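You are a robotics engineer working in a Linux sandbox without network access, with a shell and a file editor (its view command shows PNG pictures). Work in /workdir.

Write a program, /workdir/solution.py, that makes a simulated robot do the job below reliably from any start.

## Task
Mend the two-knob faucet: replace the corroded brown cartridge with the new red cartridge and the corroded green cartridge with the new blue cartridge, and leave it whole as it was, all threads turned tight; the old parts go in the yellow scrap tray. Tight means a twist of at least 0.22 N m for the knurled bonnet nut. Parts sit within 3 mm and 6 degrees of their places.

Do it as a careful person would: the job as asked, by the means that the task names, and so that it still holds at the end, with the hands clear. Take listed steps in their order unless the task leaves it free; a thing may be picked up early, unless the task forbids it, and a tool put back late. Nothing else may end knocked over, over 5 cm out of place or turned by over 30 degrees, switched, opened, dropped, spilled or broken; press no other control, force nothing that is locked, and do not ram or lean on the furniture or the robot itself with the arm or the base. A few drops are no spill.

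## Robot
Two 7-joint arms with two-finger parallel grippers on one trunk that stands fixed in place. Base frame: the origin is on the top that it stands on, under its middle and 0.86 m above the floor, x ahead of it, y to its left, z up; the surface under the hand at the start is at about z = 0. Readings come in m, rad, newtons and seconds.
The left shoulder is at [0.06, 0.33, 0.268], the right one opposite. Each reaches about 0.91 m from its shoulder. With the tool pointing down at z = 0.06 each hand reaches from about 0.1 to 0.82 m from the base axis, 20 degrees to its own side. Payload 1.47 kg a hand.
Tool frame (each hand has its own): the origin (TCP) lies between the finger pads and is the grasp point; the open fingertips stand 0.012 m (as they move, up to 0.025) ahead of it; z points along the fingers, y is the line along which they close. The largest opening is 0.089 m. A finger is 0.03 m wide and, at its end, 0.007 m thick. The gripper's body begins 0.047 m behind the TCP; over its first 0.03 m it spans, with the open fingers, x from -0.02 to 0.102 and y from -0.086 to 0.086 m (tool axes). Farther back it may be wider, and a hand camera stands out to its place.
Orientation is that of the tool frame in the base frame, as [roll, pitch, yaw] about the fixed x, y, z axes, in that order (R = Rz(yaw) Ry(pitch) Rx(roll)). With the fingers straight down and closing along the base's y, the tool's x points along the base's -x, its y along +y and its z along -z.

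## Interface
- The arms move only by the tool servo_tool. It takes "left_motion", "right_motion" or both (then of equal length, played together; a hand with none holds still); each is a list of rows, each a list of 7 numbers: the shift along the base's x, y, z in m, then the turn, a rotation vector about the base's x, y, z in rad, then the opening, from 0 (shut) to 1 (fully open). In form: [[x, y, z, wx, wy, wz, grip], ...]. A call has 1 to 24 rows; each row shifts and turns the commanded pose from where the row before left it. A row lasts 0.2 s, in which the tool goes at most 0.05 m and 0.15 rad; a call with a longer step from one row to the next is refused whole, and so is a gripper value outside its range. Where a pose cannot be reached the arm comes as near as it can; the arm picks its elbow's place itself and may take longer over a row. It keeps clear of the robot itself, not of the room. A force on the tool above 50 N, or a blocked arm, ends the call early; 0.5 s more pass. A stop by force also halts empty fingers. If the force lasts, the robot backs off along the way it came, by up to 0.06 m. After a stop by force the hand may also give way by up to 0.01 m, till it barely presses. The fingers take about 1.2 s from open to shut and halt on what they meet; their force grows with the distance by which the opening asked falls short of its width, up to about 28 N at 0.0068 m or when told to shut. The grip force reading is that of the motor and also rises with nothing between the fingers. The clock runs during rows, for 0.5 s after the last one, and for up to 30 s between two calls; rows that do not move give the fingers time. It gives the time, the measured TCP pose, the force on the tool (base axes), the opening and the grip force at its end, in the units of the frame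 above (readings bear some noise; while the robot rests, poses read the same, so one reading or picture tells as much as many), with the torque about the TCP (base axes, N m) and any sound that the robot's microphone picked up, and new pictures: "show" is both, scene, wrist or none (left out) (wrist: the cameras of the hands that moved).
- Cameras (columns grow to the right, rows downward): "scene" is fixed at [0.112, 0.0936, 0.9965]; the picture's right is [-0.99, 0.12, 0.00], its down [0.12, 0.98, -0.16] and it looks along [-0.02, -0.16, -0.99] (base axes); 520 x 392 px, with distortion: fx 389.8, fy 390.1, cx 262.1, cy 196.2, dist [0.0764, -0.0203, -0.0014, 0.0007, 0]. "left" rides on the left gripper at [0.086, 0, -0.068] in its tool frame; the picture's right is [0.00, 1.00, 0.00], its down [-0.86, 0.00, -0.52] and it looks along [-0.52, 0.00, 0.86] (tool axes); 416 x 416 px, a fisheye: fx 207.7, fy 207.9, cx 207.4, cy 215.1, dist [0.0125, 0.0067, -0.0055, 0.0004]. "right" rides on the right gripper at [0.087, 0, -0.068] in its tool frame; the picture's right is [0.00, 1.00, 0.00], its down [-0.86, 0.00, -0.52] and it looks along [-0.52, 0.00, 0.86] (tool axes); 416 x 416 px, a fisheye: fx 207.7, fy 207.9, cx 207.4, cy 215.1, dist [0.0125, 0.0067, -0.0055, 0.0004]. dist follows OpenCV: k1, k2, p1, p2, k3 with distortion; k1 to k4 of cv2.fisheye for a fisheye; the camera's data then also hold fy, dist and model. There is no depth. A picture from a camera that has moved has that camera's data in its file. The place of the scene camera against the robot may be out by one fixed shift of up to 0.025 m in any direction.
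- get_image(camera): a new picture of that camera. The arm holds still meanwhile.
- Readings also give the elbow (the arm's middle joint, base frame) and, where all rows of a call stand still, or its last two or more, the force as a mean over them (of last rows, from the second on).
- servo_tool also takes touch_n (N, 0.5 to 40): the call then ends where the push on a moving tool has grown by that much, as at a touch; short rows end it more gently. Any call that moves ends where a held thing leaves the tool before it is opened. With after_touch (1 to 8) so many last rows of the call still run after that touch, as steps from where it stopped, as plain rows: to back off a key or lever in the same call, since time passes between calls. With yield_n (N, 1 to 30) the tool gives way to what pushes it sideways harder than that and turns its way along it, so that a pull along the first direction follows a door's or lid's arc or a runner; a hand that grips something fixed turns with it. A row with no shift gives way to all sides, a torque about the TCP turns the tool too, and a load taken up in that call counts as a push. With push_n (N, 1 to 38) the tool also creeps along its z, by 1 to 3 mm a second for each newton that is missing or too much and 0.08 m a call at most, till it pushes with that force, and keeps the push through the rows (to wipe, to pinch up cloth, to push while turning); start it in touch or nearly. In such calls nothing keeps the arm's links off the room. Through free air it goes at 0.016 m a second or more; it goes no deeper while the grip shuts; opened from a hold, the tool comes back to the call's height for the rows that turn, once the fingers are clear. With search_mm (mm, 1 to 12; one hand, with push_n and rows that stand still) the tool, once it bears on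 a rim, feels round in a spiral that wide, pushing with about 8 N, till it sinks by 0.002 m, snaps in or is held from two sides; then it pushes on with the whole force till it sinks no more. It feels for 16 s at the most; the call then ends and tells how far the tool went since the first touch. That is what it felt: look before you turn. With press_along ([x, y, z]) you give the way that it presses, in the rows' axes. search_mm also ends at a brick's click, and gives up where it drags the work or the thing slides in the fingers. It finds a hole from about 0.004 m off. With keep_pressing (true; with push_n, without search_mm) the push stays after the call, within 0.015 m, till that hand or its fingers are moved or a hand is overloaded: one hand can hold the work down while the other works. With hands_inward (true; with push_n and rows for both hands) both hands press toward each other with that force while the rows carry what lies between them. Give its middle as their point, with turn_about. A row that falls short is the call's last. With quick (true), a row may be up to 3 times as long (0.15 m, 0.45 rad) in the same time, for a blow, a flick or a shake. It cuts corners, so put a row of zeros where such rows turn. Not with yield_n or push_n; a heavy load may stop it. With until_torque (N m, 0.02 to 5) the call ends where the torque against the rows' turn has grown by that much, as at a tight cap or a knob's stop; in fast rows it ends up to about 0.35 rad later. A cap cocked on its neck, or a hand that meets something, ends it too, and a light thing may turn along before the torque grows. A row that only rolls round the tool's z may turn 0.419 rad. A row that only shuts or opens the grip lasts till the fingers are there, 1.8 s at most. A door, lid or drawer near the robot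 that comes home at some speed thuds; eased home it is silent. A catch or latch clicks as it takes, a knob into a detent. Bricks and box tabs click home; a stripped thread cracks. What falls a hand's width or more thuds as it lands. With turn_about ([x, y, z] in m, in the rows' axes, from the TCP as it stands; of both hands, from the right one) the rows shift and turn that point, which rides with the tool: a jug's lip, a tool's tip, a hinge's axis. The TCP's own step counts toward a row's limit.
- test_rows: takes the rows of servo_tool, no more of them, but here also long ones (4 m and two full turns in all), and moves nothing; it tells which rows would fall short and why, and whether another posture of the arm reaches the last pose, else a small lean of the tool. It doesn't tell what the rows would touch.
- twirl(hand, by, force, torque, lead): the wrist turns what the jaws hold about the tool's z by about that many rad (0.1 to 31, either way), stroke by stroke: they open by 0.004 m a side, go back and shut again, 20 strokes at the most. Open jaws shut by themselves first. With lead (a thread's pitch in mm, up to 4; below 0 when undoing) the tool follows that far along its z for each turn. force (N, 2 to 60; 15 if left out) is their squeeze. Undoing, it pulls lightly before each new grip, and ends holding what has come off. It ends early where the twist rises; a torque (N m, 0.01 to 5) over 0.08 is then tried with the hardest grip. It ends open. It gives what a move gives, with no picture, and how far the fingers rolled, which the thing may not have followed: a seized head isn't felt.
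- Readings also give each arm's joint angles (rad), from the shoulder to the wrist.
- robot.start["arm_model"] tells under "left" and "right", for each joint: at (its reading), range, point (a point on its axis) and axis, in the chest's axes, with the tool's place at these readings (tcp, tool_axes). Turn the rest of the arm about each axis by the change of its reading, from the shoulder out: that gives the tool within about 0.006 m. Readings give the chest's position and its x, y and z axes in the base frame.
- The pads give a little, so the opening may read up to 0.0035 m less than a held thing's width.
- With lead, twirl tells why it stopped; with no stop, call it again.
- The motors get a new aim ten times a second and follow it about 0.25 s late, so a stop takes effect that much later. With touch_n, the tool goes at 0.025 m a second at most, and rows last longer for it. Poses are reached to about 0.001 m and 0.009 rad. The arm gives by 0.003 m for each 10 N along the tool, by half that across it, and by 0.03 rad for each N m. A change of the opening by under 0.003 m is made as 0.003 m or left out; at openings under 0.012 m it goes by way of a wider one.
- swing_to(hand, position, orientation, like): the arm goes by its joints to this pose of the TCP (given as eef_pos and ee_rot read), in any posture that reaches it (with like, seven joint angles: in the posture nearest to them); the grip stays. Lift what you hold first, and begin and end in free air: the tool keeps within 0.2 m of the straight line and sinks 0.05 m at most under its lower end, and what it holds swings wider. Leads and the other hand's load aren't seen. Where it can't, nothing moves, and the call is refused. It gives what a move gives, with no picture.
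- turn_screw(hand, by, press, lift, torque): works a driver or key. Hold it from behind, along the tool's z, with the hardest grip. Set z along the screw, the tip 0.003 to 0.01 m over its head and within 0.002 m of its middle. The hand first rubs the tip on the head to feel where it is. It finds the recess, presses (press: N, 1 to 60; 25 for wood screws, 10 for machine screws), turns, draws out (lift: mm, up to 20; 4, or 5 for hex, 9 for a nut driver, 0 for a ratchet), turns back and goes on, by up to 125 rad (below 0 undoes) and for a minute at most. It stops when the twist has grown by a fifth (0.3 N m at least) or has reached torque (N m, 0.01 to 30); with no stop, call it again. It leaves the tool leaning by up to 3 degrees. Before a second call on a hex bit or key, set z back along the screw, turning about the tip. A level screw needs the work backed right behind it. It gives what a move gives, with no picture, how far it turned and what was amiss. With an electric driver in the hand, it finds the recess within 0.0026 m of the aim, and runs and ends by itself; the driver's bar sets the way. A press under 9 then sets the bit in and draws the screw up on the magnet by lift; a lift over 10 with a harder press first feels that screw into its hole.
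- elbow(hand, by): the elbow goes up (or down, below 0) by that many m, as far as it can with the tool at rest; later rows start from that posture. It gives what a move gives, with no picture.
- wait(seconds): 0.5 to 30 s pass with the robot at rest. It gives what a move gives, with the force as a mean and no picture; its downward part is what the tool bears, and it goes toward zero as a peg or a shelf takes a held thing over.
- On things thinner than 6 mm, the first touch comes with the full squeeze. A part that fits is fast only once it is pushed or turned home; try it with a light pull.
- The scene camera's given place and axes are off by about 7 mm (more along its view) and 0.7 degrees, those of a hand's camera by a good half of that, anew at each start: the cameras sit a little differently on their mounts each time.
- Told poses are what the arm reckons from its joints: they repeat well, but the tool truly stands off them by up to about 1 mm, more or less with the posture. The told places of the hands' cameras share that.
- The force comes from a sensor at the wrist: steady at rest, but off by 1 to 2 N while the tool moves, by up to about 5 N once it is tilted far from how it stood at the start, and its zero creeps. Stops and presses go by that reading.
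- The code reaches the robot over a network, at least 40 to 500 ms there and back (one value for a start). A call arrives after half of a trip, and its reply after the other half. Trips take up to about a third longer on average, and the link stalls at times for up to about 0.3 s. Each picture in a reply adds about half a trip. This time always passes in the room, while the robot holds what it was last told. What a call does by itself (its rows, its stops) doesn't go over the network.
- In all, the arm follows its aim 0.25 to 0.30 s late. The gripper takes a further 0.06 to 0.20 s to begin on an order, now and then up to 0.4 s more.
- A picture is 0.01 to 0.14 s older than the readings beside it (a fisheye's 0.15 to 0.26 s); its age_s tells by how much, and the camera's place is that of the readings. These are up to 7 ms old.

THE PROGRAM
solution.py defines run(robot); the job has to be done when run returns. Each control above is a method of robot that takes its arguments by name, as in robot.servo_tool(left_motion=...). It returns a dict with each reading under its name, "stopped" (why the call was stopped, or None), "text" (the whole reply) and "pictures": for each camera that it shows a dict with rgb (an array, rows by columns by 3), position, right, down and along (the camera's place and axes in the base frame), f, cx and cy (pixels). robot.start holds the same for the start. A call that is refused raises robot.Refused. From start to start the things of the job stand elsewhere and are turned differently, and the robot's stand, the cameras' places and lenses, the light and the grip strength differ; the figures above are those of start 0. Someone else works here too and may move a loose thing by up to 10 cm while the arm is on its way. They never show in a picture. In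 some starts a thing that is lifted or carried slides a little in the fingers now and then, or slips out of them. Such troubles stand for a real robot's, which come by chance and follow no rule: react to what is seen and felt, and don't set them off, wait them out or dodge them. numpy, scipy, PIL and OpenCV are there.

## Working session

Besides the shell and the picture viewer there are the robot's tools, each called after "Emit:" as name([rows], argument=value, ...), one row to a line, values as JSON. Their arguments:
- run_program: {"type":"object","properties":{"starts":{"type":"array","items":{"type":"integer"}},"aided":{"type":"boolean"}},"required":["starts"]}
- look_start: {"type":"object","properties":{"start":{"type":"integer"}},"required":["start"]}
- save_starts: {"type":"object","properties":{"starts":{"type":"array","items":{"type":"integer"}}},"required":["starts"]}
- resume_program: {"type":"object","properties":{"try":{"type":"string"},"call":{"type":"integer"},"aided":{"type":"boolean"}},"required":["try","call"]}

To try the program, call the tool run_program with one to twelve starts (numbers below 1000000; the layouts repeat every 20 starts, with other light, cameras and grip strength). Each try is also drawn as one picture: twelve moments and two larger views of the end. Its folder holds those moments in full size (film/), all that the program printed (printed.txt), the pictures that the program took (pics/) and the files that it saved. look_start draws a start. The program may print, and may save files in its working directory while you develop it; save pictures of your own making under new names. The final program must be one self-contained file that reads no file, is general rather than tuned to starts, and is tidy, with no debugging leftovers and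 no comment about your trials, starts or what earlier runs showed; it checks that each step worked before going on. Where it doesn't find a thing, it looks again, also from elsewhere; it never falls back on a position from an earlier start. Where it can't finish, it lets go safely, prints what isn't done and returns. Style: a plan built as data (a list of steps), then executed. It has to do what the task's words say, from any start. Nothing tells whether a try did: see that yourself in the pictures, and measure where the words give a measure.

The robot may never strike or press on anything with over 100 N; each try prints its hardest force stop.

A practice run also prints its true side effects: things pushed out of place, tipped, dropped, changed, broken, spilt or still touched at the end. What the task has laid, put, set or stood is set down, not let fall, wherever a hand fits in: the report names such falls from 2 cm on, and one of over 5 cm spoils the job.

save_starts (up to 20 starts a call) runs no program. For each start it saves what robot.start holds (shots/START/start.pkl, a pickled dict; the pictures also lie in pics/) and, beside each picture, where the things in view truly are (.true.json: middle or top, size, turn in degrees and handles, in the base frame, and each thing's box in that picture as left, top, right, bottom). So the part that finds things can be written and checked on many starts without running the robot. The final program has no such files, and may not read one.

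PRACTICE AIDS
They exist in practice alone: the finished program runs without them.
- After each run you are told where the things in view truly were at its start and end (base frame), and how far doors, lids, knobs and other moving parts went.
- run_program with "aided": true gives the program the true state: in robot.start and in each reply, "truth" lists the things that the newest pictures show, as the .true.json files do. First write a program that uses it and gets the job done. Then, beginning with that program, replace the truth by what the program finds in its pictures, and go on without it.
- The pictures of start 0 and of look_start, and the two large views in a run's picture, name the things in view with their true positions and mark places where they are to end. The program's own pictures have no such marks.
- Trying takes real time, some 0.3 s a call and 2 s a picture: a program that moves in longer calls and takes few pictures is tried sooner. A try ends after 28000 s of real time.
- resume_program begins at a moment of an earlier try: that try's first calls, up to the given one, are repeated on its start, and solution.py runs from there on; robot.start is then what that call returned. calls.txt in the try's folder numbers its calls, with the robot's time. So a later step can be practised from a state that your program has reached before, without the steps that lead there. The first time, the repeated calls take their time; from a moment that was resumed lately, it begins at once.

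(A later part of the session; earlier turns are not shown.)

View /workdir/dev/ends_059.png

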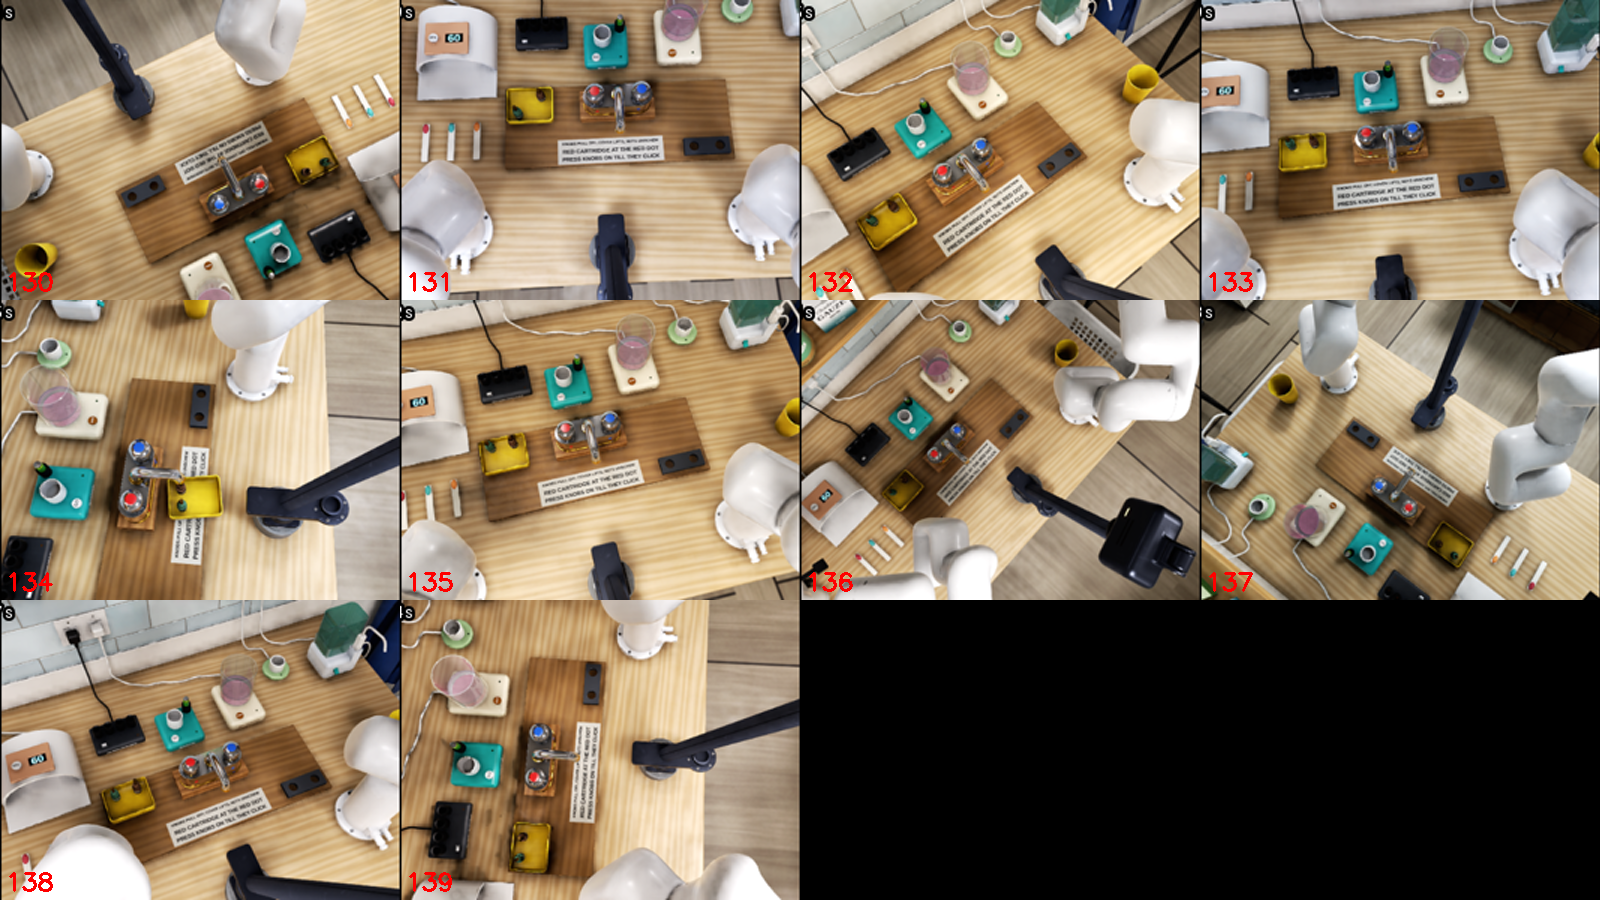

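View /workdir/runs/059_start131/film.png

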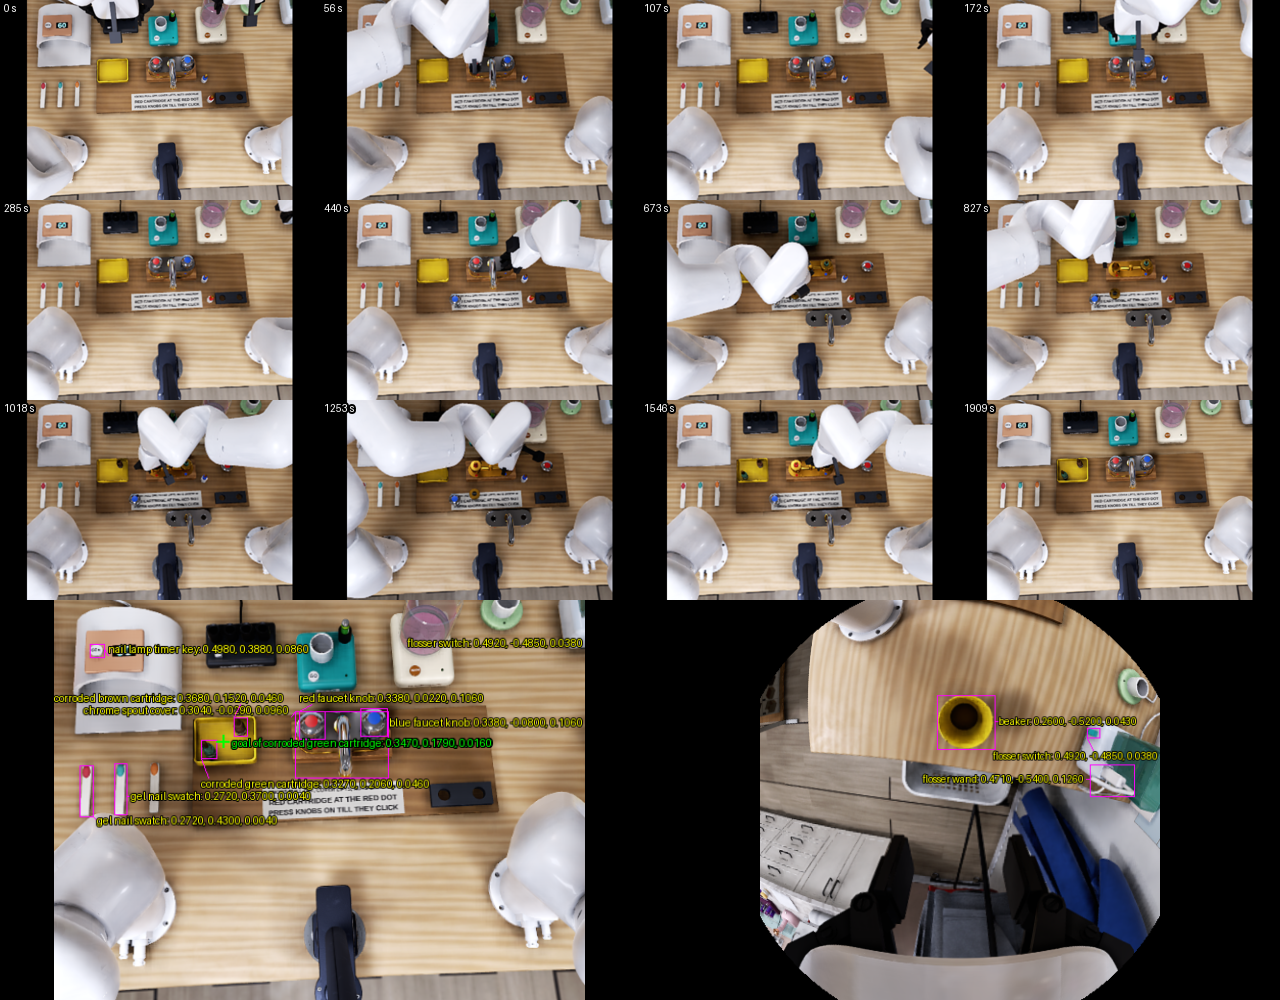

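View /workdir/runs/059_start138/film.png

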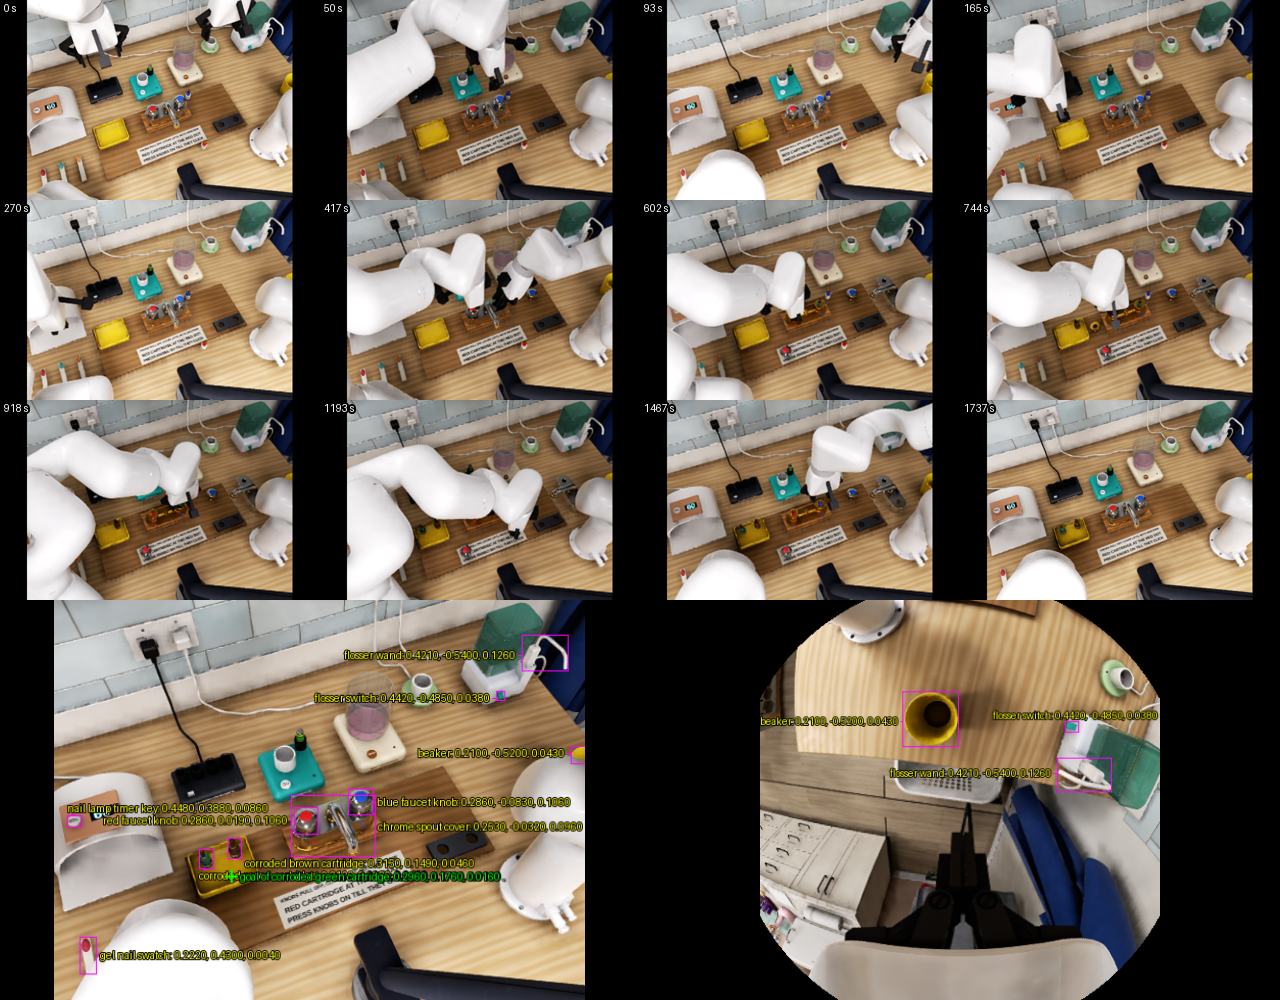

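Emit:
run_program(starts=[140,141,142,143,144,145,146,147,148,149])

```text
start 140: the program ran to its end; ended at 1597 s after 1284 calls; force stops 0; side effects: none; picture: runs/060_start140/film.png
truly, at the start (base frame, m): new red cartridge middle [0.096, -0.238, 0.01], turned -89.0 degrees; new blue cartridge middle [0.134, -0.143, 0.03], turned 150.0 degrees; chrome spout cover middle [0.251, 0.02, 0.096], turned -90.0 degrees; red faucet knob middle [0.285, 0.071, 0.106], turned -90.0 degrees; blue faucet knob middle [0.285, -0.031, 0.106], turned -90.0 degrees; scrap top [0.295, 0.228, 0.016], turned -90.0 degrees; brush washer key middle [0.41, -0.12, 0.038], slid to -0.0 (shut 0.0, open 0.003); shaker cradle middle [0.455, 0.048, 0.049], turned to -0.0 degrees (shut 0.0, open 8.0); shaker start key middle [0.41, 0.065, 0.035], slid to -0.0 (shut 0.0, open 0.003); brush washer middle [0.463, -0.14, 0.073], turned -90.0 degrees; faucet body middle [0.285, 0.02, 0.045], turned -90.0 degrees; rechargeable battery middle [0.486, 0.004, 0.058], turned 0.0 degrees; brush washer plug middle [0.676, 0.16, 0.192], turned -90.0 degrees; yellow scrap tray middle [0.295, 0.228, 0.023], turned -90.0 degrees; battery charger plug middle [0.676, 0.22, 0.192], turned -90.0 degrees; charger switch middle [0.465, 0.24, 0.027], turned to -0.0 degrees (shut 0.0, open 50.0)
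truly, at the end (base frame, m): chrome spout cover middle [0.253, 0.019, 0.096], turned -90.0 degrees; red faucet knob middle [0.288, 0.07, 0.106], turned -90.0 degrees; blue faucet knob middle [0.286, -0.032, 0.106], turned -91.0 degrees; corroded brown cartridge middle [0.316, 0.199, 0.046], turned -93.0 degrees; corroded green cartridge middle [0.316, 0.255, 0.046], turned -29.0 degrees; scrap top [0.297, 0.227, 0.016], turned -90.0 degrees; filling jug middle [0.257, 0.679, 0.063], turned 100.0 degrees; flosser wand middle [0.421, -0.49, 0.126], turned -90.0 degrees; beaker middle [0.21, -0.47, 0.043], turned 0.0 degrees; gel nail swatch middle [0.222, 0.48, 0.004], turned 0.0 degrees; wax warmer dial middle [0.408, 0.64, 0.034], turned to 0.0 degrees (shut 0.0, open 200.0); wax pot middle [0.5, 0.624, 0.089], turned -90.0 degrees; gel nail swatch middle [0.222, 0.42, 0.004], turned 0.0 degrees; flosser switch middle [0.442, -0.435, 0.038], turned to -0.0 degrees (shut 0.0, open 50.0); wax warmer middle [0.497, 0.64, 0.057], turned -90.0 degrees; gel nail swatch middle [0.222, 0.36, 0.004], turned 0.0 degrees
truly, parts that move: brush washer key slides from 0 (shut) to 3 (open) mm: -0 at the start, -0 to -0 on the way, -0 at the end; shaker cradle turns from 0 (shut) to 8 (open) degrees: -0 at the start, -0 to -0 on the way, -0 at the end; shaker start key slides from 0 (shut) to 3 (open) mm: -0 at the start, -0 to -0 on the way, -0 at the end; charger switch turns from 0 (shut) to 50 (open) degrees: -0 at the start, -0 to -0 on the way, -0 at the end; flosser switch turns from 0 (shut) to 50 (open) degrees: -0 at the start, -0 to -0 on the way, -0 at the end; nail lamp timer key slides from 0 (shut) to 3 (open) mm: -0 at the start, -0 to -0 on the way, -0 at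 the end; wax warmer lid turns from 0 (shut) to 105 (open) degrees: -0 at the start, -0 to -0 on the way, -0 at the end; wax warmer dial turns from 0 (shut) to 200 (open) degrees: 0 at the start, 0 to 0 on the way, 0 at the end
screw_on red nut: the jaws did not close on the red nut
The faucet is mended.

start 141: the program ran to its end; ended at 1732 s after 1208 calls; force stops 0; side effects: none; picture: runs/060_start141/film.png
truly, at the start (base frame, m): new red cartridge middle [0.185, -0.2, 0.03], turned -44.0 degrees; new blue cartridge middle [0.147, -0.135, 0.01], turned 90.0 degrees; chrome spout cover middle [0.301, 0.07, 0.096], turned -90.0 degrees; red faucet knob middle [0.335, 0.121, 0.106], turned -90.0 degrees; blue faucet knob middle [0.335, 0.019, 0.106], turned -90.0 degrees; scrap top [0.345, 0.278, 0.016], turned -90.0 degrees; charger switch middle [0.515, 0.29, 0.027], turned to -0.0 degrees (shut 0.0, open 50.0); nail lamp timer key middle [0.498, 0.488, 0.086], slid to -0.0 (shut 0.0, open 0.003); yellow scrap tray middle [0.345, 0.278, 0.023], turned -90.0 degrees; nail lamp middle [0.483, 0.46, 0.042], turned -90.0 degrees; battery charger middle [0.543, 0.25, 0.024], turned -90.0 degrees; brush washer key middle [0.46, -0.07, 0.038], slid to -0.0 (shut 0.0, open 0.003); shaker start key middle [0.46, 0.115, 0.035], slid to -0.0 (shut 0.0, open 0.003); battery charger plug middle [0.726, 0.27, 0.192], turned -90.0 degrees; shaker cradle middle [0.505, 0.098, 0.049], turned to -0.0 degrees (shut 0.0, open 8.0); gel nail swatch middle [0.272, 0.41, 0.004], turned 0.0 degrees
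truly, at the end (base frame, m): chrome spout cover middle [0.304, 0.072, 0.096], turned -91.0 degrees; red faucet knob middle [0.338, 0.122, 0.106], turned -92.0 degrees; blue faucet knob middle [0.337, 0.02, 0.106], turned -90.0 degrees; corroded brown cartridge middle [0.367, 0.252, 0.046], turned -60.0 degrees; corroded green cartridge middle [0.367, 0.302, 0.046], turned -63.0 degrees; scrap top [0.347, 0.279, 0.016], turned -90.0 degrees; filling jug middle [0.307, 0.729, 0.063], turned 100.0 degrees; gel nail swatch middle [0.272, 0.53, 0.004], turned 0.0 degrees; beaker middle [0.26, -0.42, 0.043], turned 0.0 degrees; gel nail swatch middle [0.272, 0.47, 0.004], turned 0.0 degrees; flosser wand middle [0.471, -0.44, 0.126], turned -90.0 degrees; gel nail swatch middle [0.272, 0.41, 0.004], turned 0.0 degrees; wax warmer dial middle [0.458, 0.69, 0.034], turned to 0.0 degrees (shut 0.0, open 200.0); nail lamp middle [0.483, 0.46, 0.042], turned -90.0 degrees; flosser switch middle [0.492, -0.385, 0.038], turned to -0.0 degrees (shut 0.0, open 50.0); wax warmer middle [0.547, 0.69, 0.057], turned -90.0 degrees
truly, parts that move: charger switch turns from 0 (shut) to 50 (open) degrees: -0 at the start, -0 to -0 on the way, -0 at the end; nail lamp timer key slides from 0 (shut) to 3 (open) mm: -0 at the start, -0 to -0 on the way, -0 at the end; brush washer key slides from 0 (shut) to 3 (open) mm: -0 at the start, -0 to -0 on the way, -0 at the end; shaker start key slides from 0 (shut) to 3 (open) mm: -0 at the start, -0 to -0 on the way, -0 at the end; shaker cradle turns from 0 (shut) to 8 (open) degrees: -0 at the start, -0 to -0 on the way, -0 at the end; flosser switch turns from 0 (shut) to 50 (open) degrees: -0 at the start, -0 to -0 on the way, -0 at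 the end; wax warmer dial turns from 0 (shut) to 200 (open) degrees: 0 at the start, 0 to 0 on the way, 0 at the end; wax warmer lid turns from 0 (shut) to 105 (open) degrees: -0 at the start, -0 to -0 on the way, -0 at the end
The faucet is mended.

start 142: the program ran to its end; ended at 1730 s after 1129 calls; force stops 0; side effects: none; picture: runs/060_start142/film.png
truly, at the start (base frame, m): new red cartridge middle [0.223, -0.198, 0.042], turned 151.0 degrees; new blue cartridge middle [0.13, -0.163, 0.03], turned 102.0 degrees; chrome spout cover middle [0.251, 0.07, 0.096], turned -90.0 degrees; red faucet knob middle [0.285, 0.121, 0.106], turned -90.0 degrees; blue faucet knob middle [0.285, 0.019, 0.106], turned -90.0 degrees; scrap top [0.259, 0.217, 0.016], turned -7.0 degrees; brush washer key middle [0.41, -0.07, 0.038], slid to -0.0 (shut 0.0, open 0.003); rechargeable battery middle [0.486, 0.054, 0.058], turned 0.0 degrees; shaker start key middle [0.41, 0.115, 0.035], slid to -0.0 (shut 0.0, open 0.003); brush washer middle [0.463, -0.09, 0.073], turned -90.0 degrees; faucet body middle [0.285, 0.07, 0.045], turned -90.0 degrees; shaker cradle middle [0.455, 0.098, 0.049], turned to -0.0 degrees (shut 0.0, open 8.0); yellow scrap tray middle [0.259, 0.217, 0.023], turned -7.0 degrees; toothbrush dock plug middle [0.676, -0.19, 0.192], turned -90.0 degrees; charger switch middle [0.465, 0.29, 0.027], turned to -0.0 degrees (shut 0.0, open 50.0); polish shaker middle [0.448, 0.09, 0.03], turned -90.0 degrees
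truly, at the end (base frame, m): chrome spout cover middle [0.252, 0.07, 0.096], turned -91.0 degrees; red faucet knob middle [0.287, 0.12, 0.106], turned -91.0 degrees; blue faucet knob middle [0.285, 0.018, 0.106], turned -91.0 degrees; corroded brown cartridge middle [0.284, 0.193, 0.046], turned -91.0 degrees; corroded green cartridge middle [0.289, 0.234, 0.046], turned -1.0 degrees; scrap top [0.26, 0.217, 0.016], turned -7.0 degrees; filling jug middle [0.257, 0.729, 0.063], turned 100.0 degrees; nail lamp timer key middle [0.448, 0.488, 0.086], slid to -0.0 (shut 0.0, open 0.003); gel nail swatch middle [0.222, 0.53, 0.004], turned 0.0 degrees; flosser wand middle [0.421, -0.44, 0.126], turned -90.0 degrees; beaker middle [0.21, -0.42, 0.043], turned 0.0 degrees; gel nail swatch middle [0.222, 0.47, 0.004], turned 0.0 degrees; wax warmer lid middle [0.5, 0.69, 0.12], turned to -0.0 degrees (shut 0.0, open 105.0); wax warmer dial middle [0.408, 0.69, 0.034], turned to 0.0 degrees (shut 0.0, open 200.0); gel nail swatch middle [0.222, 0.41, 0.004], turned 0.0 degrees; wax pot middle [0.5, 0.674, 0.089], turned -90.0 degrees
truly, parts that move: brush washer key slides from 0 (shut) to 3 (open) mm: -0 at the start, -0 to -0 on the way, -0 at the end; shaker start key slides from 0 (shut) to 3 (open) mm: -0 at the start, -0 to -0 on the way, -0 at the end; shaker cradle turns from 0 (shut) to 8 (open) degrees: -0 at the start, -0 to -0 on the way, -0 at the end; charger switch turns from 0 (shut) to 50 (open) degrees: -0 at the start, -0 to -0 on the way, -0 at the end; flosser switch turns from 0 (shut) to 50 (open) degrees: -0 at the start, -0 to -0 on the way, -0 at the end; nail lamp timer key slides from 0 (shut) to 3 (open) mm: -0 at the start, -0 to -0 on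 the way, -0 at the end; wax warmer lid turns from 0 (shut) to 105 (open) degrees: -0 at the start, -0 to -0 on the way, -0 at the end; wax warmer dial turns from 0 (shut) to 200 (open) degrees: 0 at the start, 0 to 0 on the way, 0 at the end
The faucet is mended.

start 143: the program ran to its end; ended at 1466 s after 1084 calls; force stops 0; side effects: none; picture: runs/060_start143/film.png
truly, at the start (base frame, m): new red cartridge middle [0.378, -0.005, 0.042], turned 17.0 degrees; new blue cartridge middle [0.183, 0.038, 0.03], turned 153.0 degrees; chrome spout cover middle [0.301, 0.12, 0.096], turned -90.0 degrees; red faucet knob middle [0.335, 0.171, 0.106], turned -90.0 degrees; blue faucet knob middle [0.335, 0.069, 0.106], turned -90.0 degrees; scrap top [0.345, 0.328, 0.016], turned -90.0 degrees; brush washer key middle [0.46, -0.02, 0.038], slid to -0.0 (shut 0.0, open 0.003); yellow scrap tray middle [0.345, 0.328, 0.023], turned -90.0 degrees; nail lamp timer key middle [0.498, 0.538, 0.086], slid to -0.0 (shut 0.0, open 0.003); rechargeable battery middle [0.536, 0.104, 0.058], turned 0.0 degrees; toothbrush dock plug middle [0.726, -0.14, 0.192], turned -90.0 degrees; brush washer middle [0.513, -0.04, 0.073], turned -90.0 degrees; shaker cradle middle [0.505, 0.148, 0.049], turned to -0.0 degrees (shut 0.0, open 8.0); charger switch middle [0.515, 0.34, 0.027], turned to -0.0 degrees (shut 0.0, open 50.0); gel nail swatch middle [0.272, 0.46, 0.004], turned 0.0 degrees; faucet body middle [0.335, 0.12, 0.045], turned -90.0 degrees
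truly, at the end (base frame, m): chrome spout cover middle [0.303, 0.118, 0.096], turned -90.0 degrees; red faucet knob middle [0.336, 0.171, 0.106], turned -90.0 degrees; blue faucet knob middle [0.336, 0.069, 0.106], turned -91.0 degrees; corroded brown cartridge middle [0.366, 0.3, 0.046], turned -60.0 degrees; corroded green cartridge middle [0.365, 0.352, 0.046], turned -61.0 degrees; scrap top [0.346, 0.327, 0.016], turned -90.0 degrees; gel nail swatch middle [0.272, 0.58, 0.004], turned 0.0 degrees; gel nail swatch middle [0.272, 0.52, 0.004], turned 0.0 degrees; gel nail swatch middle [0.272, 0.46, 0.004], turned 0.0 degrees; nail lamp timer key middle [0.498, 0.538, 0.086], slid to -0.0 (shut 0.0, open 0.003); beaker middle [0.26, -0.37, 0.043], turned 0.0 degrees; flosser wand middle [0.471, -0.39, 0.126], turned -90.0 degrees; nail lamp middle [0.483, 0.51, 0.042], turned -90.0 degrees; yellow scrap tray middle [0.346, 0.327, 0.023], turned -90.0 degrees; wax warmer lid middle [0.55, 0.74, 0.12], turned to -0.0 degrees (shut 0.0, open 105.0); wax pot middle [0.55, 0.724, 0.089], turned -90.0 degrees
truly, parts that move: brush washer key slides from 0 (shut) to 3 (open) mm: -0 at the start, -0 to -0 on the way, -0 at the end; nail lamp timer key slides from 0 (shut) to 3 (open) mm: -0 at the start, -0 to -0 on the way, -0 at the end; shaker cradle turns from 0 (shut) to 8 (open) degrees: -0 at the start, -0 to -0 on the way, -0 at the end; charger switch turns from 0 (shut) to 50 (open) degrees: -0 at the start, -0 to -0 on the way, -0 at the end; flosser switch turns from 0 (shut) to 50 (open) degrees: -0 at the start, -0 to -0 on the way, -0 at the end; shaker start key slides from 0 (shut) to 3 (open) mm: -0 at the start, -0 to -0 on the way, -0 at the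 end; wax warmer dial turns from 0 (shut) to 200 (open) degrees: 0 at the start, 0 to 0 on the way, 0 at the end; wax warmer lid turns from 0 (shut) to 105 (open) degrees: -0 at the start, -0 to -0 on the way, -0 at the end
The faucet is mended.

start 144: the program ran to its end; ended at 1587 s after 1194 calls; force stops 0; side effects: none; picture: runs/060_start144/film.png
truly, at the start (base frame, m): new red cartridge middle [0.423, -0.151, 0.026], turned -87.0 degrees; new blue cartridge middle [0.149, -0.223, 0.01], turned -89.0 degrees; chrome spout cover middle [0.301, -0.03, 0.096], turned -90.0 degrees; red faucet knob middle [0.335, 0.021, 0.106], turned -90.0 degrees; blue faucet knob middle [0.335, -0.081, 0.106], turned -90.0 degrees; scrap top [0.345, 0.178, 0.016], turned -90.0 degrees; charger switch middle [0.515, 0.19, 0.027], turned to -0.0 degrees (shut 0.0, open 50.0); yellow scrap tray middle [0.345, 0.178, 0.023], turned -90.0 degrees; shaker start key middle [0.46, 0.015, 0.035], slid to -0.0 (shut 0.0, open 0.003); shaker cradle middle [0.505, -0.002, 0.049], turned to -0.0 degrees (shut 0.0, open 8.0); battery charger middle [0.543, 0.15, 0.024], turned -90.0 degrees; battery charger plug middle [0.726, 0.17, 0.192], turned -90.0 degrees; brush washer plug middle [0.726, 0.11, 0.192], turned -90.0 degrees; nail lamp timer key middle [0.498, 0.388, 0.086], slid to -0.0 (shut 0.0, open 0.003); brush washer key middle [0.46, -0.17, 0.038], slid to -0.0 (shut 0.0, open 0.003); faucet body middle [0.335, -0.03, 0.045], turned -90.0 degrees
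truly, at the end (base frame, m): chrome spout cover middle [0.302, -0.029, 0.096], turned -90.0 degrees; red faucet knob middle [0.335, 0.021, 0.106], turned -91.0 degrees; blue faucet knob middle [0.336, -0.081, 0.107], turned -90.0 degrees; corroded brown cartridge middle [0.365, 0.15, 0.046], turned -59.0 degrees; corroded green cartridge middle [0.37, 0.206, 0.046], turned -91.0 degrees; scrap top [0.346, 0.179, 0.016], turned -90.0 degrees; filling jug middle [0.307, 0.629, 0.063], turned 100.0 degrees; beaker middle [0.26, -0.52, 0.043], turned 0.0 degrees; flosser wand middle [0.471, -0.54, 0.126], turned -90.0 degrees; gel nail swatch middle [0.272, 0.43, 0.004], turned 0.0 degrees; wax warmer dial middle [0.458, 0.59, 0.034], turned to 0.0 degrees (shut 0.0, open 200.0); wax warmer lid middle [0.55, 0.59, 0.12], turned to -0.0 degrees (shut 0.0, open 105.0); gel nail swatch middle [0.272, 0.37, 0.004], turned 0.0 degrees; flosser switch middle [0.492, -0.485, 0.038], turned to -0.0 degrees (shut 0.0, open 50.0); wax pot middle [0.55, 0.574, 0.089], turned -90.0 degrees; nail lamp timer key middle [0.498, 0.388, 0.086], slid to -0.0 (shut 0.0, open 0.003)
truly, parts that move: charger switch turns from 0 (shut) to 50 (open) degrees: -0 at the start, -0 to -0 on the way, -0 at the end; shaker start key slides from 0 (shut) to 3 (open) mm: -0 at the start, -0 to -0 on the way, -0 at the end; shaker cradle turns from 0 (shut) to 8 (open) degrees: -0 at the start, -0 to -0 on the way, -0 at the end; nail lamp timer key slides from 0 (shut) to 3 (open) mm: -0 at the start, -0 to -0 on the way, -0 at the end; brush washer key slides from 0 (shut) to 3 (open) mm: -0 at the start, -0 to -0 on the way, -0 at the end; flosser switch turns from 0 (shut) to 50 (open) degrees: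 -0 at the start, -0 to -0 on the way, -0 at the end; wax warmer lid turns from 0 (shut) to 105 (open) degrees: -0 at the start, -0 to -0 on the way, -0 at the end; wax warmer dial turns from 0 (shut) to 200 (open) degrees: 0 at the start, 0 to 0 on the way, 0 at the end
The faucet is mended.

start 145: the program ran to its end; ended at 1829 s after 1258 calls; force stops 1, the hardest at 50 N; side effects: none; picture: runs/060_start145/film.png
truly, at the start (base frame, m): new red cartridge middle [0.243, -0.296, 0.01], turned 8.0 degrees; new blue cartridge middle [0.22, -0.14, 0.042], turned -144.0 degrees; chrome spout cover middle [0.251, 0.02, 0.096], turned -90.0 degrees; red faucet knob middle [0.285, 0.071, 0.106], turned -90.0 degrees; blue faucet knob middle [0.285, -0.031, 0.106], turned -90.0 degrees; scrap top [0.161, 0.01, 0.016], turned 6.0 degrees; brush washer key middle [0.41, -0.12, 0.038], slid to -0.0 (shut 0.0, open 0.003); brush washer middle [0.463, -0.14, 0.073], turned -90.0 degrees; shaker cradle middle [0.455, 0.048, 0.049], turned to -0.0 degrees (shut 0.0, open 8.0); shaker start key middle [0.41, 0.065, 0.035], slid to -0.0 (shut 0.0, open 0.003); brush washer plug middle [0.676, 0.16, 0.192], turned -90.0 degrees; faucet body middle [0.285, 0.02, 0.045], turned -90.0 degrees; toothbrush dock plug middle [0.676, -0.24, 0.192], turned -90.0 degrees; battery charger plug middle [0.676, 0.22, 0.192], turned -90.0 degrees; rechargeable battery middle [0.486, 0.004, 0.058], turned 0.0 degrees; charger switch middle [0.465, 0.24, 0.027], turned to -0.0 degrees (shut 0.0, open 50.0)
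truly, at the end (base frame, m): chrome spout cover middle [0.235, 0.022, 0.088], turned -91.0 degrees; knurled bonnet nut middle [0.287, 0.072, 0.075], turned 28.0 degrees; knurled bonnet nut middle [0.287, -0.03, 0.075], turned 72.0 degrees; red faucet knob middle [0.287, 0.072, 0.106], turned -89.0 degrees; blue faucet knob middle [0.287, -0.03, 0.106], turned -92.0 degrees; corroded brown cartridge middle [0.173, -0.006, 0.046], turned -96.0 degrees; corroded green cartridge middle [0.174, 0.034, 0.046], turned -7.0 degrees; scrap top [0.15, 0.013, 0.016], turned -1.0 degrees; filling jug middle [0.257, 0.679, 0.063], turned 100.0 degrees; flosser wand middle [0.421, -0.49, 0.126], turned -90.0 degrees; beaker middle [0.21, -0.47, 0.043], turned 0.0 degrees; nail lamp timer key middle [0.448, 0.438, 0.086], slid to -0.0 (shut 0.0, open 0.003); flosser switch middle [0.442, -0.435, 0.038], turned to -0.0 degrees (shut 0.0, open 50.0); wax warmer middle [0.497, 0.64, 0.057], turned -90.0 degrees; nail lamp middle [0.433, 0.41, 0.042], turned -90.0 degrees; water flosser middle [0.501, -0.46, 0.088], turned -90.0 degrees
truly, parts that move: brush washer key slides from 0 (shut) to 3 (open) mm: -0 at the start, -0 to -0 on the way, -0 at the end; shaker cradle turns from 0 (shut) to 8 (open) degrees: -0 at the start, -0 to -0 on the way, -0 at the end; shaker start key slides from 0 (shut) to 3 (open) mm: -0 at the start, -0 to -0 on the way, -0 at the end; charger switch turns from 0 (shut) to 50 (open) degrees: -0 at the start, -0 to -0 on the way, -0 at the end; flosser switch turns from 0 (shut) to 50 (open) degrees: -0 at the start, -0 to -0 on the way, -0 at the end; nail lamp timer key slides from 0 (shut) to 3 (open) mm: -0 at the start, -0 to -0 on the way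, -0 at the end; wax warmer lid turns from 0 (shut) to 105 (open) degrees: -0 at the start, -0 to -0 on the way, -0 at the end; wax warmer dial turns from 0 (shut) to 200 (open) degrees: 0 at the start, 0 to 0 on the way, 0 at the end
The faucet is mended.

start 146: the program ran to its end; ended at 1376 s after 1059 calls; force stops 0; side effects: none; picture: runs/060_start146/film.png
truly, at the start (base frame, m): new red cartridge middle [0.266, -0.179, 0.042], turned 45.0 degrees; new blue cartridge middle [0.342, -0.227, 0.042], turned -171.0 degrees; chrome spout cover middle [0.301, -0.03, 0.096], turned -90.0 degrees; red faucet knob middle [0.335, 0.021, 0.106], turned -90.0 degrees; blue faucet knob middle [0.335, -0.081, 0.106], turned -90.0 degrees; scrap top [0.345, 0.178, 0.016], turned -90.0 degrees; brush washer key middle [0.46, -0.17, 0.038], slid to -0.0 (shut 0.0, open 0.003); faucet body middle [0.335, -0.03, 0.045], turned -90.0 degrees; yellow scrap tray middle [0.345, 0.178, 0.023], turned -90.0 degrees; shaker start key middle [0.46, 0.015, 0.035], slid to -0.0 (shut 0.0, open 0.003); shaker cradle middle [0.505, -0.002, 0.049], turned to -0.0 degrees (shut 0.0, open 8.0); brush washer middle [0.513, -0.19, 0.073], turned -90.0 degrees; rechargeable battery middle [0.536, -0.046, 0.058], turned 0.0 degrees; faucet repair board middle [0.295, -0.03, 0.02], turned -90.0 degrees; brush washer plug middle [0.726, 0.11, 0.192], turned -90.0 degrees; battery charger plug middle [0.726, 0.17, 0.192], turned -90.0 degrees
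truly, at the end (base frame, m): chrome spout cover middle [0.302, -0.031, 0.096], turned -90.0 degrees; red faucet knob middle [0.336, 0.021, 0.106], turned -91.0 degrees; blue faucet knob middle [0.336, -0.081, 0.106], turned -90.0 degrees; corroded brown cartridge middle [0.365, 0.151, 0.046], turned -60.0 degrees; corroded green cartridge middle [0.366, 0.207, 0.046], turned -91.0 degrees; scrap top [0.346, 0.178, 0.016], turned -90.0 degrees; filling jug middle [0.307, 0.629, 0.063], turned 100.0 degrees; beaker middle [0.26, -0.52, 0.043], turned 0.0 degrees; flosser wand middle [0.471, -0.54, 0.126], turned -90.0 degrees; gel nail swatch middle [0.272, 0.43, 0.004], turned 0.0 degrees; wax warmer dial middle [0.458, 0.59, 0.034], turned to 0.0 degrees (shut 0.0, open 200.0); wax warmer lid middle [0.55, 0.59, 0.12], turned to -0.0 degrees (shut 0.0, open 105.0); gel nail swatch middle [0.272, 0.37, 0.004], turned 0.0 degrees; flosser switch middle [0.492, -0.485, 0.038], turned to -0.0 degrees (shut 0.0, open 50.0); wax pot middle [0.55, 0.574, 0.089], turned -90.0 degrees; nail lamp timer key middle [0.498, 0.388, 0.086], slid to -0.0 (shut 0.0, open 0.003)
truly, parts that move: brush washer key slides from 0 (shut) to 3 (open) mm: -0 at the start, -0 to -0 on the way, -0 at the end; shaker start key slides from 0 (shut) to 3 (open) mm: -0 at the start, -0 to -0 on the way, -0 at the end; shaker cradle turns from 0 (shut) to 8 (open) degrees: -0 at the start, -0 to -0 on the way, -0 at the end; flosser switch turns from 0 (shut) to 50 (open) degrees: -0 at the start, -0 to -0 on the way, -0 at the end; nail lamp timer key slides from 0 (shut) to 3 (open) mm: -0 at the start, -0 to -0 on the way, -0 at the end; charger switch turns from 0 (shut) to 50 (open) degrees: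 -0 at the start, -0 to -0 on the way, -0 at the end; wax warmer lid turns from 0 (shut) to 105 (open) degrees: -0 at the start, -0 to -0 on the way, -0 at the end; wax warmer dial turns from 0 (shut) to 200 (open) degrees: 0 at the start, 0 to 0 on the way, 0 at the end
The faucet is mended.

start 147: the program ran to its end; ended at 1538 s after 1257 calls; force stops 0; side effects: none; picture: runs/060_start147/film.png
truly, at the start (base frame, m): new red cartridge middle [0.1, -0.076, 0.01], turned 86.0 degrees; new blue cartridge middle [0.372, -0.193, 0.026], turned 107.0 degrees; chrome spout cover middle [0.251, -0.08, 0.096], turned -90.0 degrees; red faucet knob middle [0.285, -0.029, 0.106], turned -90.0 degrees; blue faucet knob middle [0.285, -0.131, 0.106], turned -90.0 degrees; scrap top [0.295, 0.128, 0.016], turned -90.0 degrees; toothbrush dock plug middle [0.676, -0.34, 0.192], turned -90.0 degrees; water flosser plug middle [0.676, -0.4, 0.192], turned -90.0 degrees; shaker start key middle [0.41, -0.035, 0.035], slid to -0.0 (shut 0.0, open 0.003); charger switch middle [0.465, 0.14, 0.027], turned to -0.0 degrees (shut 0.0, open 50.0); shaker cradle middle [0.455, -0.052, 0.049], turned to -0.0 degrees (shut 0.0, open 8.0); brush washer key middle [0.41, -0.22, 0.038], slid to -0.0 (shut 0.0, open 0.003); brush washer middle [0.463, -0.24, 0.073], turned -90.0 degrees; yellow scrap tray middle [0.295, 0.128, 0.023], turned -90.0 degrees; flosser wand middle [0.421, -0.59, 0.126], turned -90.0 degrees; battery charger middle [0.493, 0.1, 0.024], turned -90.0 degrees
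truly, at the end (base frame, m): chrome spout cover middle [0.252, -0.082, 0.096], turned -91.0 degrees; red faucet knob middle [0.286, -0.031, 0.106], turned -88.0 degrees; blue faucet knob middle [0.284, -0.133, 0.106], turned -89.0 degrees; corroded brown cartridge middle [0.275, 0.098, 0.046], turned -90.0 degrees; corroded green cartridge middle [0.278, 0.153, 0.046], turned -60.0 degrees; scrap top [0.296, 0.126, 0.016], turned -90.0 degrees; filling jug middle [0.257, 0.579, 0.063], turned 100.0 degrees; beaker middle [0.21, -0.57, 0.043], turned 0.0 degrees; flosser wand middle [0.421, -0.59, 0.126], turned -90.0 degrees; wax warmer lid middle [0.5, 0.54, 0.12], turned to -0.0 degrees (shut 0.0, open 105.0); wax warmer dial middle [0.408, 0.54, 0.034], turned to 0.0 degrees (shut 0.0, open 200.0); flosser switch middle [0.442, -0.535, 0.038], turned to -0.0 degrees (shut 0.0, open 50.0); wax pot middle [0.5, 0.524, 0.089], turned -90.0 degrees; water flosser middle [0.501, -0.56, 0.088], turned -90.0 degrees; wax warmer middle [0.497, 0.54, 0.057], turned -90.0 degrees; gel nail swatch middle [0.222, 0.38, 0.004], turned 0.0 degrees
truly, parts that move: shaker start key slides from 0 (shut) to 3 (open) mm: -0 at the start, -0 to -0 on the way, -0 at the end; charger switch turns from 0 (shut) to 50 (open) degrees: -0 at the start, -0 to -0 on the way, -0 at the end; shaker cradle turns from 0 (shut) to 8 (open) degrees: -0 at the start, -0 to -0 on the way, -0 at the end; brush washer key slides from 0 (shut) to 3 (open) mm: -0 at the start, -0 to -0 on the way, -0 at the end; flosser switch turns from 0 (shut) to 50 (open) degrees: -0 at the start, -0 to -0 on the way, -0 at the end; nail lamp timer key slides from 0 (shut) to 3 (open) mm: -0 at the start,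 -0 to -0 on the way, -0 at the end; wax warmer lid turns from 0 (shut) to 105 (open) degrees: -0 at the start, -0 to -0 on the way, -0 at the end; wax warmer dial turns from 0 (shut) to 200 (open) degrees: 0 at the start, 0 to 0 on the way, 0 at the end
insert red cartridge: the red cartridge slipped out of the fingers
The faucet is mended.

start 148: the program ran to its end; ended at 1676 s after 1202 calls; force stops 0; side effects: none; picture: runs/060_start148/film.png
truly, at the start (base frame, m): new red cartridge middle [0.27, -0.218, 0.042], turned 121.0 degrees; new blue cartridge middle [0.307, -0.145, 0.042], turned 18.0 degrees; chrome spout cover middle [0.301, -0.03, 0.096], turned -90.0 degrees; red faucet knob middle [0.335, 0.021, 0.106], turned -90.0 degrees; blue faucet knob middle [0.335, -0.081, 0.106], turned -90.0 degrees; scrap top [0.345, 0.178, 0.016], turned -90.0 degrees; brush washer key middle [0.46, -0.17, 0.038], slid to -0.0 (shut 0.0, open 0.003); faucet body middle [0.335, -0.03, 0.045], turned -90.0 degrees; shaker start key middle [0.46, 0.015, 0.035], slid to -0.0 (shut 0.0, open 0.003); brush washer middle [0.513, -0.19, 0.073], turned -90.0 degrees; shaker cradle middle [0.505, -0.002, 0.049], turned to -0.0 degrees (shut 0.0, open 8.0); yellow scrap tray middle [0.345, 0.178, 0.023], turned -90.0 degrees; rechargeable battery middle [0.536, -0.046, 0.058], turned 0.0 degrees; toothbrush dock plug middle [0.726, -0.29, 0.192], turned -90.0 degrees; polish shaker middle [0.498, -0.01, 0.03], turned -90.0 degrees; flosser wand middle [0.471, -0.54, 0.126], turned -90.0 degrees
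truly, at the end (base frame, m): chrome spout cover middle [0.302, -0.027, 0.096], turned -90.0 degrees; red faucet knob middle [0.337, 0.023, 0.106], turned -90.0 degrees; blue faucet knob middle [0.336, -0.079, 0.106], turned -90.0 degrees; corroded brown cartridge middle [0.367, 0.153, 0.046], turned -90.0 degrees; corroded green cartridge middle [0.367, 0.205, 0.046], turned -91.0 degrees; scrap top [0.346, 0.18, 0.016], turned -90.0 degrees; filling jug middle [0.307, 0.629, 0.063], turned 100.0 degrees; beaker middle [0.26, -0.52, 0.043], turned 0.0 degrees; flosser wand middle [0.471, -0.54, 0.126], turned -90.0 degrees; gel nail swatch middle [0.272, 0.43, 0.004], turned 0.0 degrees; wax warmer dial middle [0.458, 0.59, 0.034], turned to 0.0 degrees (shut 0.0, open 200.0); wax warmer lid middle [0.55, 0.59, 0.12], turned to -0.0 degrees (shut 0.0, open 105.0); gel nail swatch middle [0.272, 0.37, 0.004], turned 0.0 degrees; flosser switch middle [0.492, -0.485, 0.038], turned to -0.0 degrees (shut 0.0, open 50.0); wax pot middle [0.55, 0.574, 0.089], turned -90.0 degrees; nail lamp timer key middle [0.498, 0.388, 0.086], slid to -0.0 (shut 0.0, open 0.003)
truly, parts that move: brush washer key slides from 0 (shut) to 3 (open) mm: -0 at the start, -0 to -0 on the way, -0 at the end; shaker start key slides from 0 (shut) to 3 (open) mm: -0 at the start, -0 to -0 on the way, -0 at the end; shaker cradle turns from 0 (shut) to 8 (open) degrees: -0 at the start, -0 to -0 on the way, -0 at the end; flosser switch turns from 0 (shut) to 50 (open) degrees: -0 at the start, -0 to -0 on the way, -0 at the end; nail lamp timer key slides from 0 (shut) to 3 (open) mm: -0 at the start, -0 to -0 on the way, -0 at the end; charger switch turns from 0 (shut) to 50 (open) degrees: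 -0 at the start, -0 to -0 on the way, -0 at the end; wax warmer lid turns from 0 (shut) to 105 (open) degrees: -0 at the start, -0 to -0 on the way, -0 at the end; wax warmer dial turns from 0 (shut) to 200 (open) degrees: 0 at the start, 0 to 0 on the way, 0 at the end
The faucet is mended.

start 149: the program ran to its end; ended at 1909 s after 1139 calls; force stops 0; side effects: none; picture: runs/060_start149/film.png
truly, at the start (base frame, m): new red cartridge middle [0.21, 0.012, 0.042], turned 24.0 degrees; new blue cartridge middle [0.155, -0.059, 0.01], turned -94.0 degrees; chrome spout cover middle [0.301, 0.02, 0.096], turned -90.0 degrees; red faucet knob middle [0.335, 0.071, 0.106], turned -90.0 degrees; blue faucet knob middle [0.335, -0.031, 0.106], turned -90.0 degrees; scrap top [0.345, 0.228, 0.016], turned -90.0 degrees; faucet body middle [0.335, 0.02, 0.045], turned -90.0 degrees; yellow scrap tray middle [0.345, 0.228, 0.023], turned -90.0 degrees; shaker start key middle [0.46, 0.065, 0.035], slid to -0.0 (shut 0.0, open 0.003); brush washer key middle [0.46, -0.12, 0.038], slid to -0.0 (shut 0.0, open 0.003); shaker cradle middle [0.505, 0.048, 0.049], turned to -0.0 degrees (shut 0.0, open 8.0); faucet repair board middle [0.295, 0.02, 0.02], turned -90.0 degrees; brush washer middle [0.513, -0.14, 0.073], turned -90.0 degrees; rechargeable battery middle [0.536, 0.004, 0.058], turned 0.0 degrees; polish shaker middle [0.498, 0.04, 0.03], turned -90.0 degrees; battery charger middle [0.543, 0.2, 0.024], turned -90.0 degrees
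truly, at the end (base frame, m): chrome spout cover middle [0.302, 0.018, 0.096], turned -90.0 degrees; red faucet knob middle [0.335, 0.07, 0.106], turned -90.0 degrees; blue faucet knob middle [0.335, -0.032, 0.106], turned -89.0 degrees; corroded brown cartridge middle [0.365, 0.199, 0.046], turned -61.0 degrees; corroded green cartridge middle [0.326, 0.254, 0.046], turned -29.0 degrees; scrap top [0.346, 0.226, 0.016], turned -90.0 degrees; filling jug middle [0.307, 0.679, 0.063], turned 100.0 degrees; beaker middle [0.26, -0.47, 0.043], turned 0.0 degrees; gel nail swatch middle [0.272, 0.48, 0.004], turned 0.0 degrees; flosser wand middle [0.471, -0.49, 0.126], turned -90.0 degrees; gel nail swatch middle [0.272, 0.42, 0.004], turned 0.0 degrees; wax warmer dial middle [0.458, 0.64, 0.034], turned to 0.0 degrees (shut 0.0, open 200.0); nail lamp timer key middle [0.498, 0.438, 0.086], slid to -0.0 (shut 0.0, open 0.003); gel nail swatch middle [0.272, 0.36, 0.004], turned 0.0 degrees; flosser switch middle [0.492, -0.435, 0.038], turned to -0.0 degrees (shut 0.0, open 50.0); wax warmer middle [0.547, 0.64, 0.057], turned -90.0 degrees
truly, parts that move: shaker start key slides from 0 (shut) to 3 (open) mm: -0 at the start, -0 to -0 on the way, -0 at the end; brush washer key slides from 0 (shut) to 3 (open) mm: -0 at the start, -0 to -0 on the way, -0 at the end; shaker cradle turns from 0 (shut) to 8 (open) degrees: -0 at the start, -0 to -0 on the way, -0 at the end; flosser switch turns from 0 (shut) to 50 (open) degrees: -0 at the start, -0 to -0 on the way, -0 at the end; nail lamp timer key slides from 0 (shut) to 3 (open) mm: -0 at the start, -0 to -0 on the way, -0 at the end; wax warmer lid turns from 0 (shut) to 105 (open) degrees: -0 at the start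, -0 to -0 on the way, -0 at the end; charger switch turns from 0 (shut) to 50 (open) degrees: -0 at the start, -0 to -0 on the way, -0 at the end; wax warmer dial turns from 0 (shut) to 200 (open) degrees: 0 at the start, 0 to 0 on the way, 0 at the end
The faucet is mended.
```

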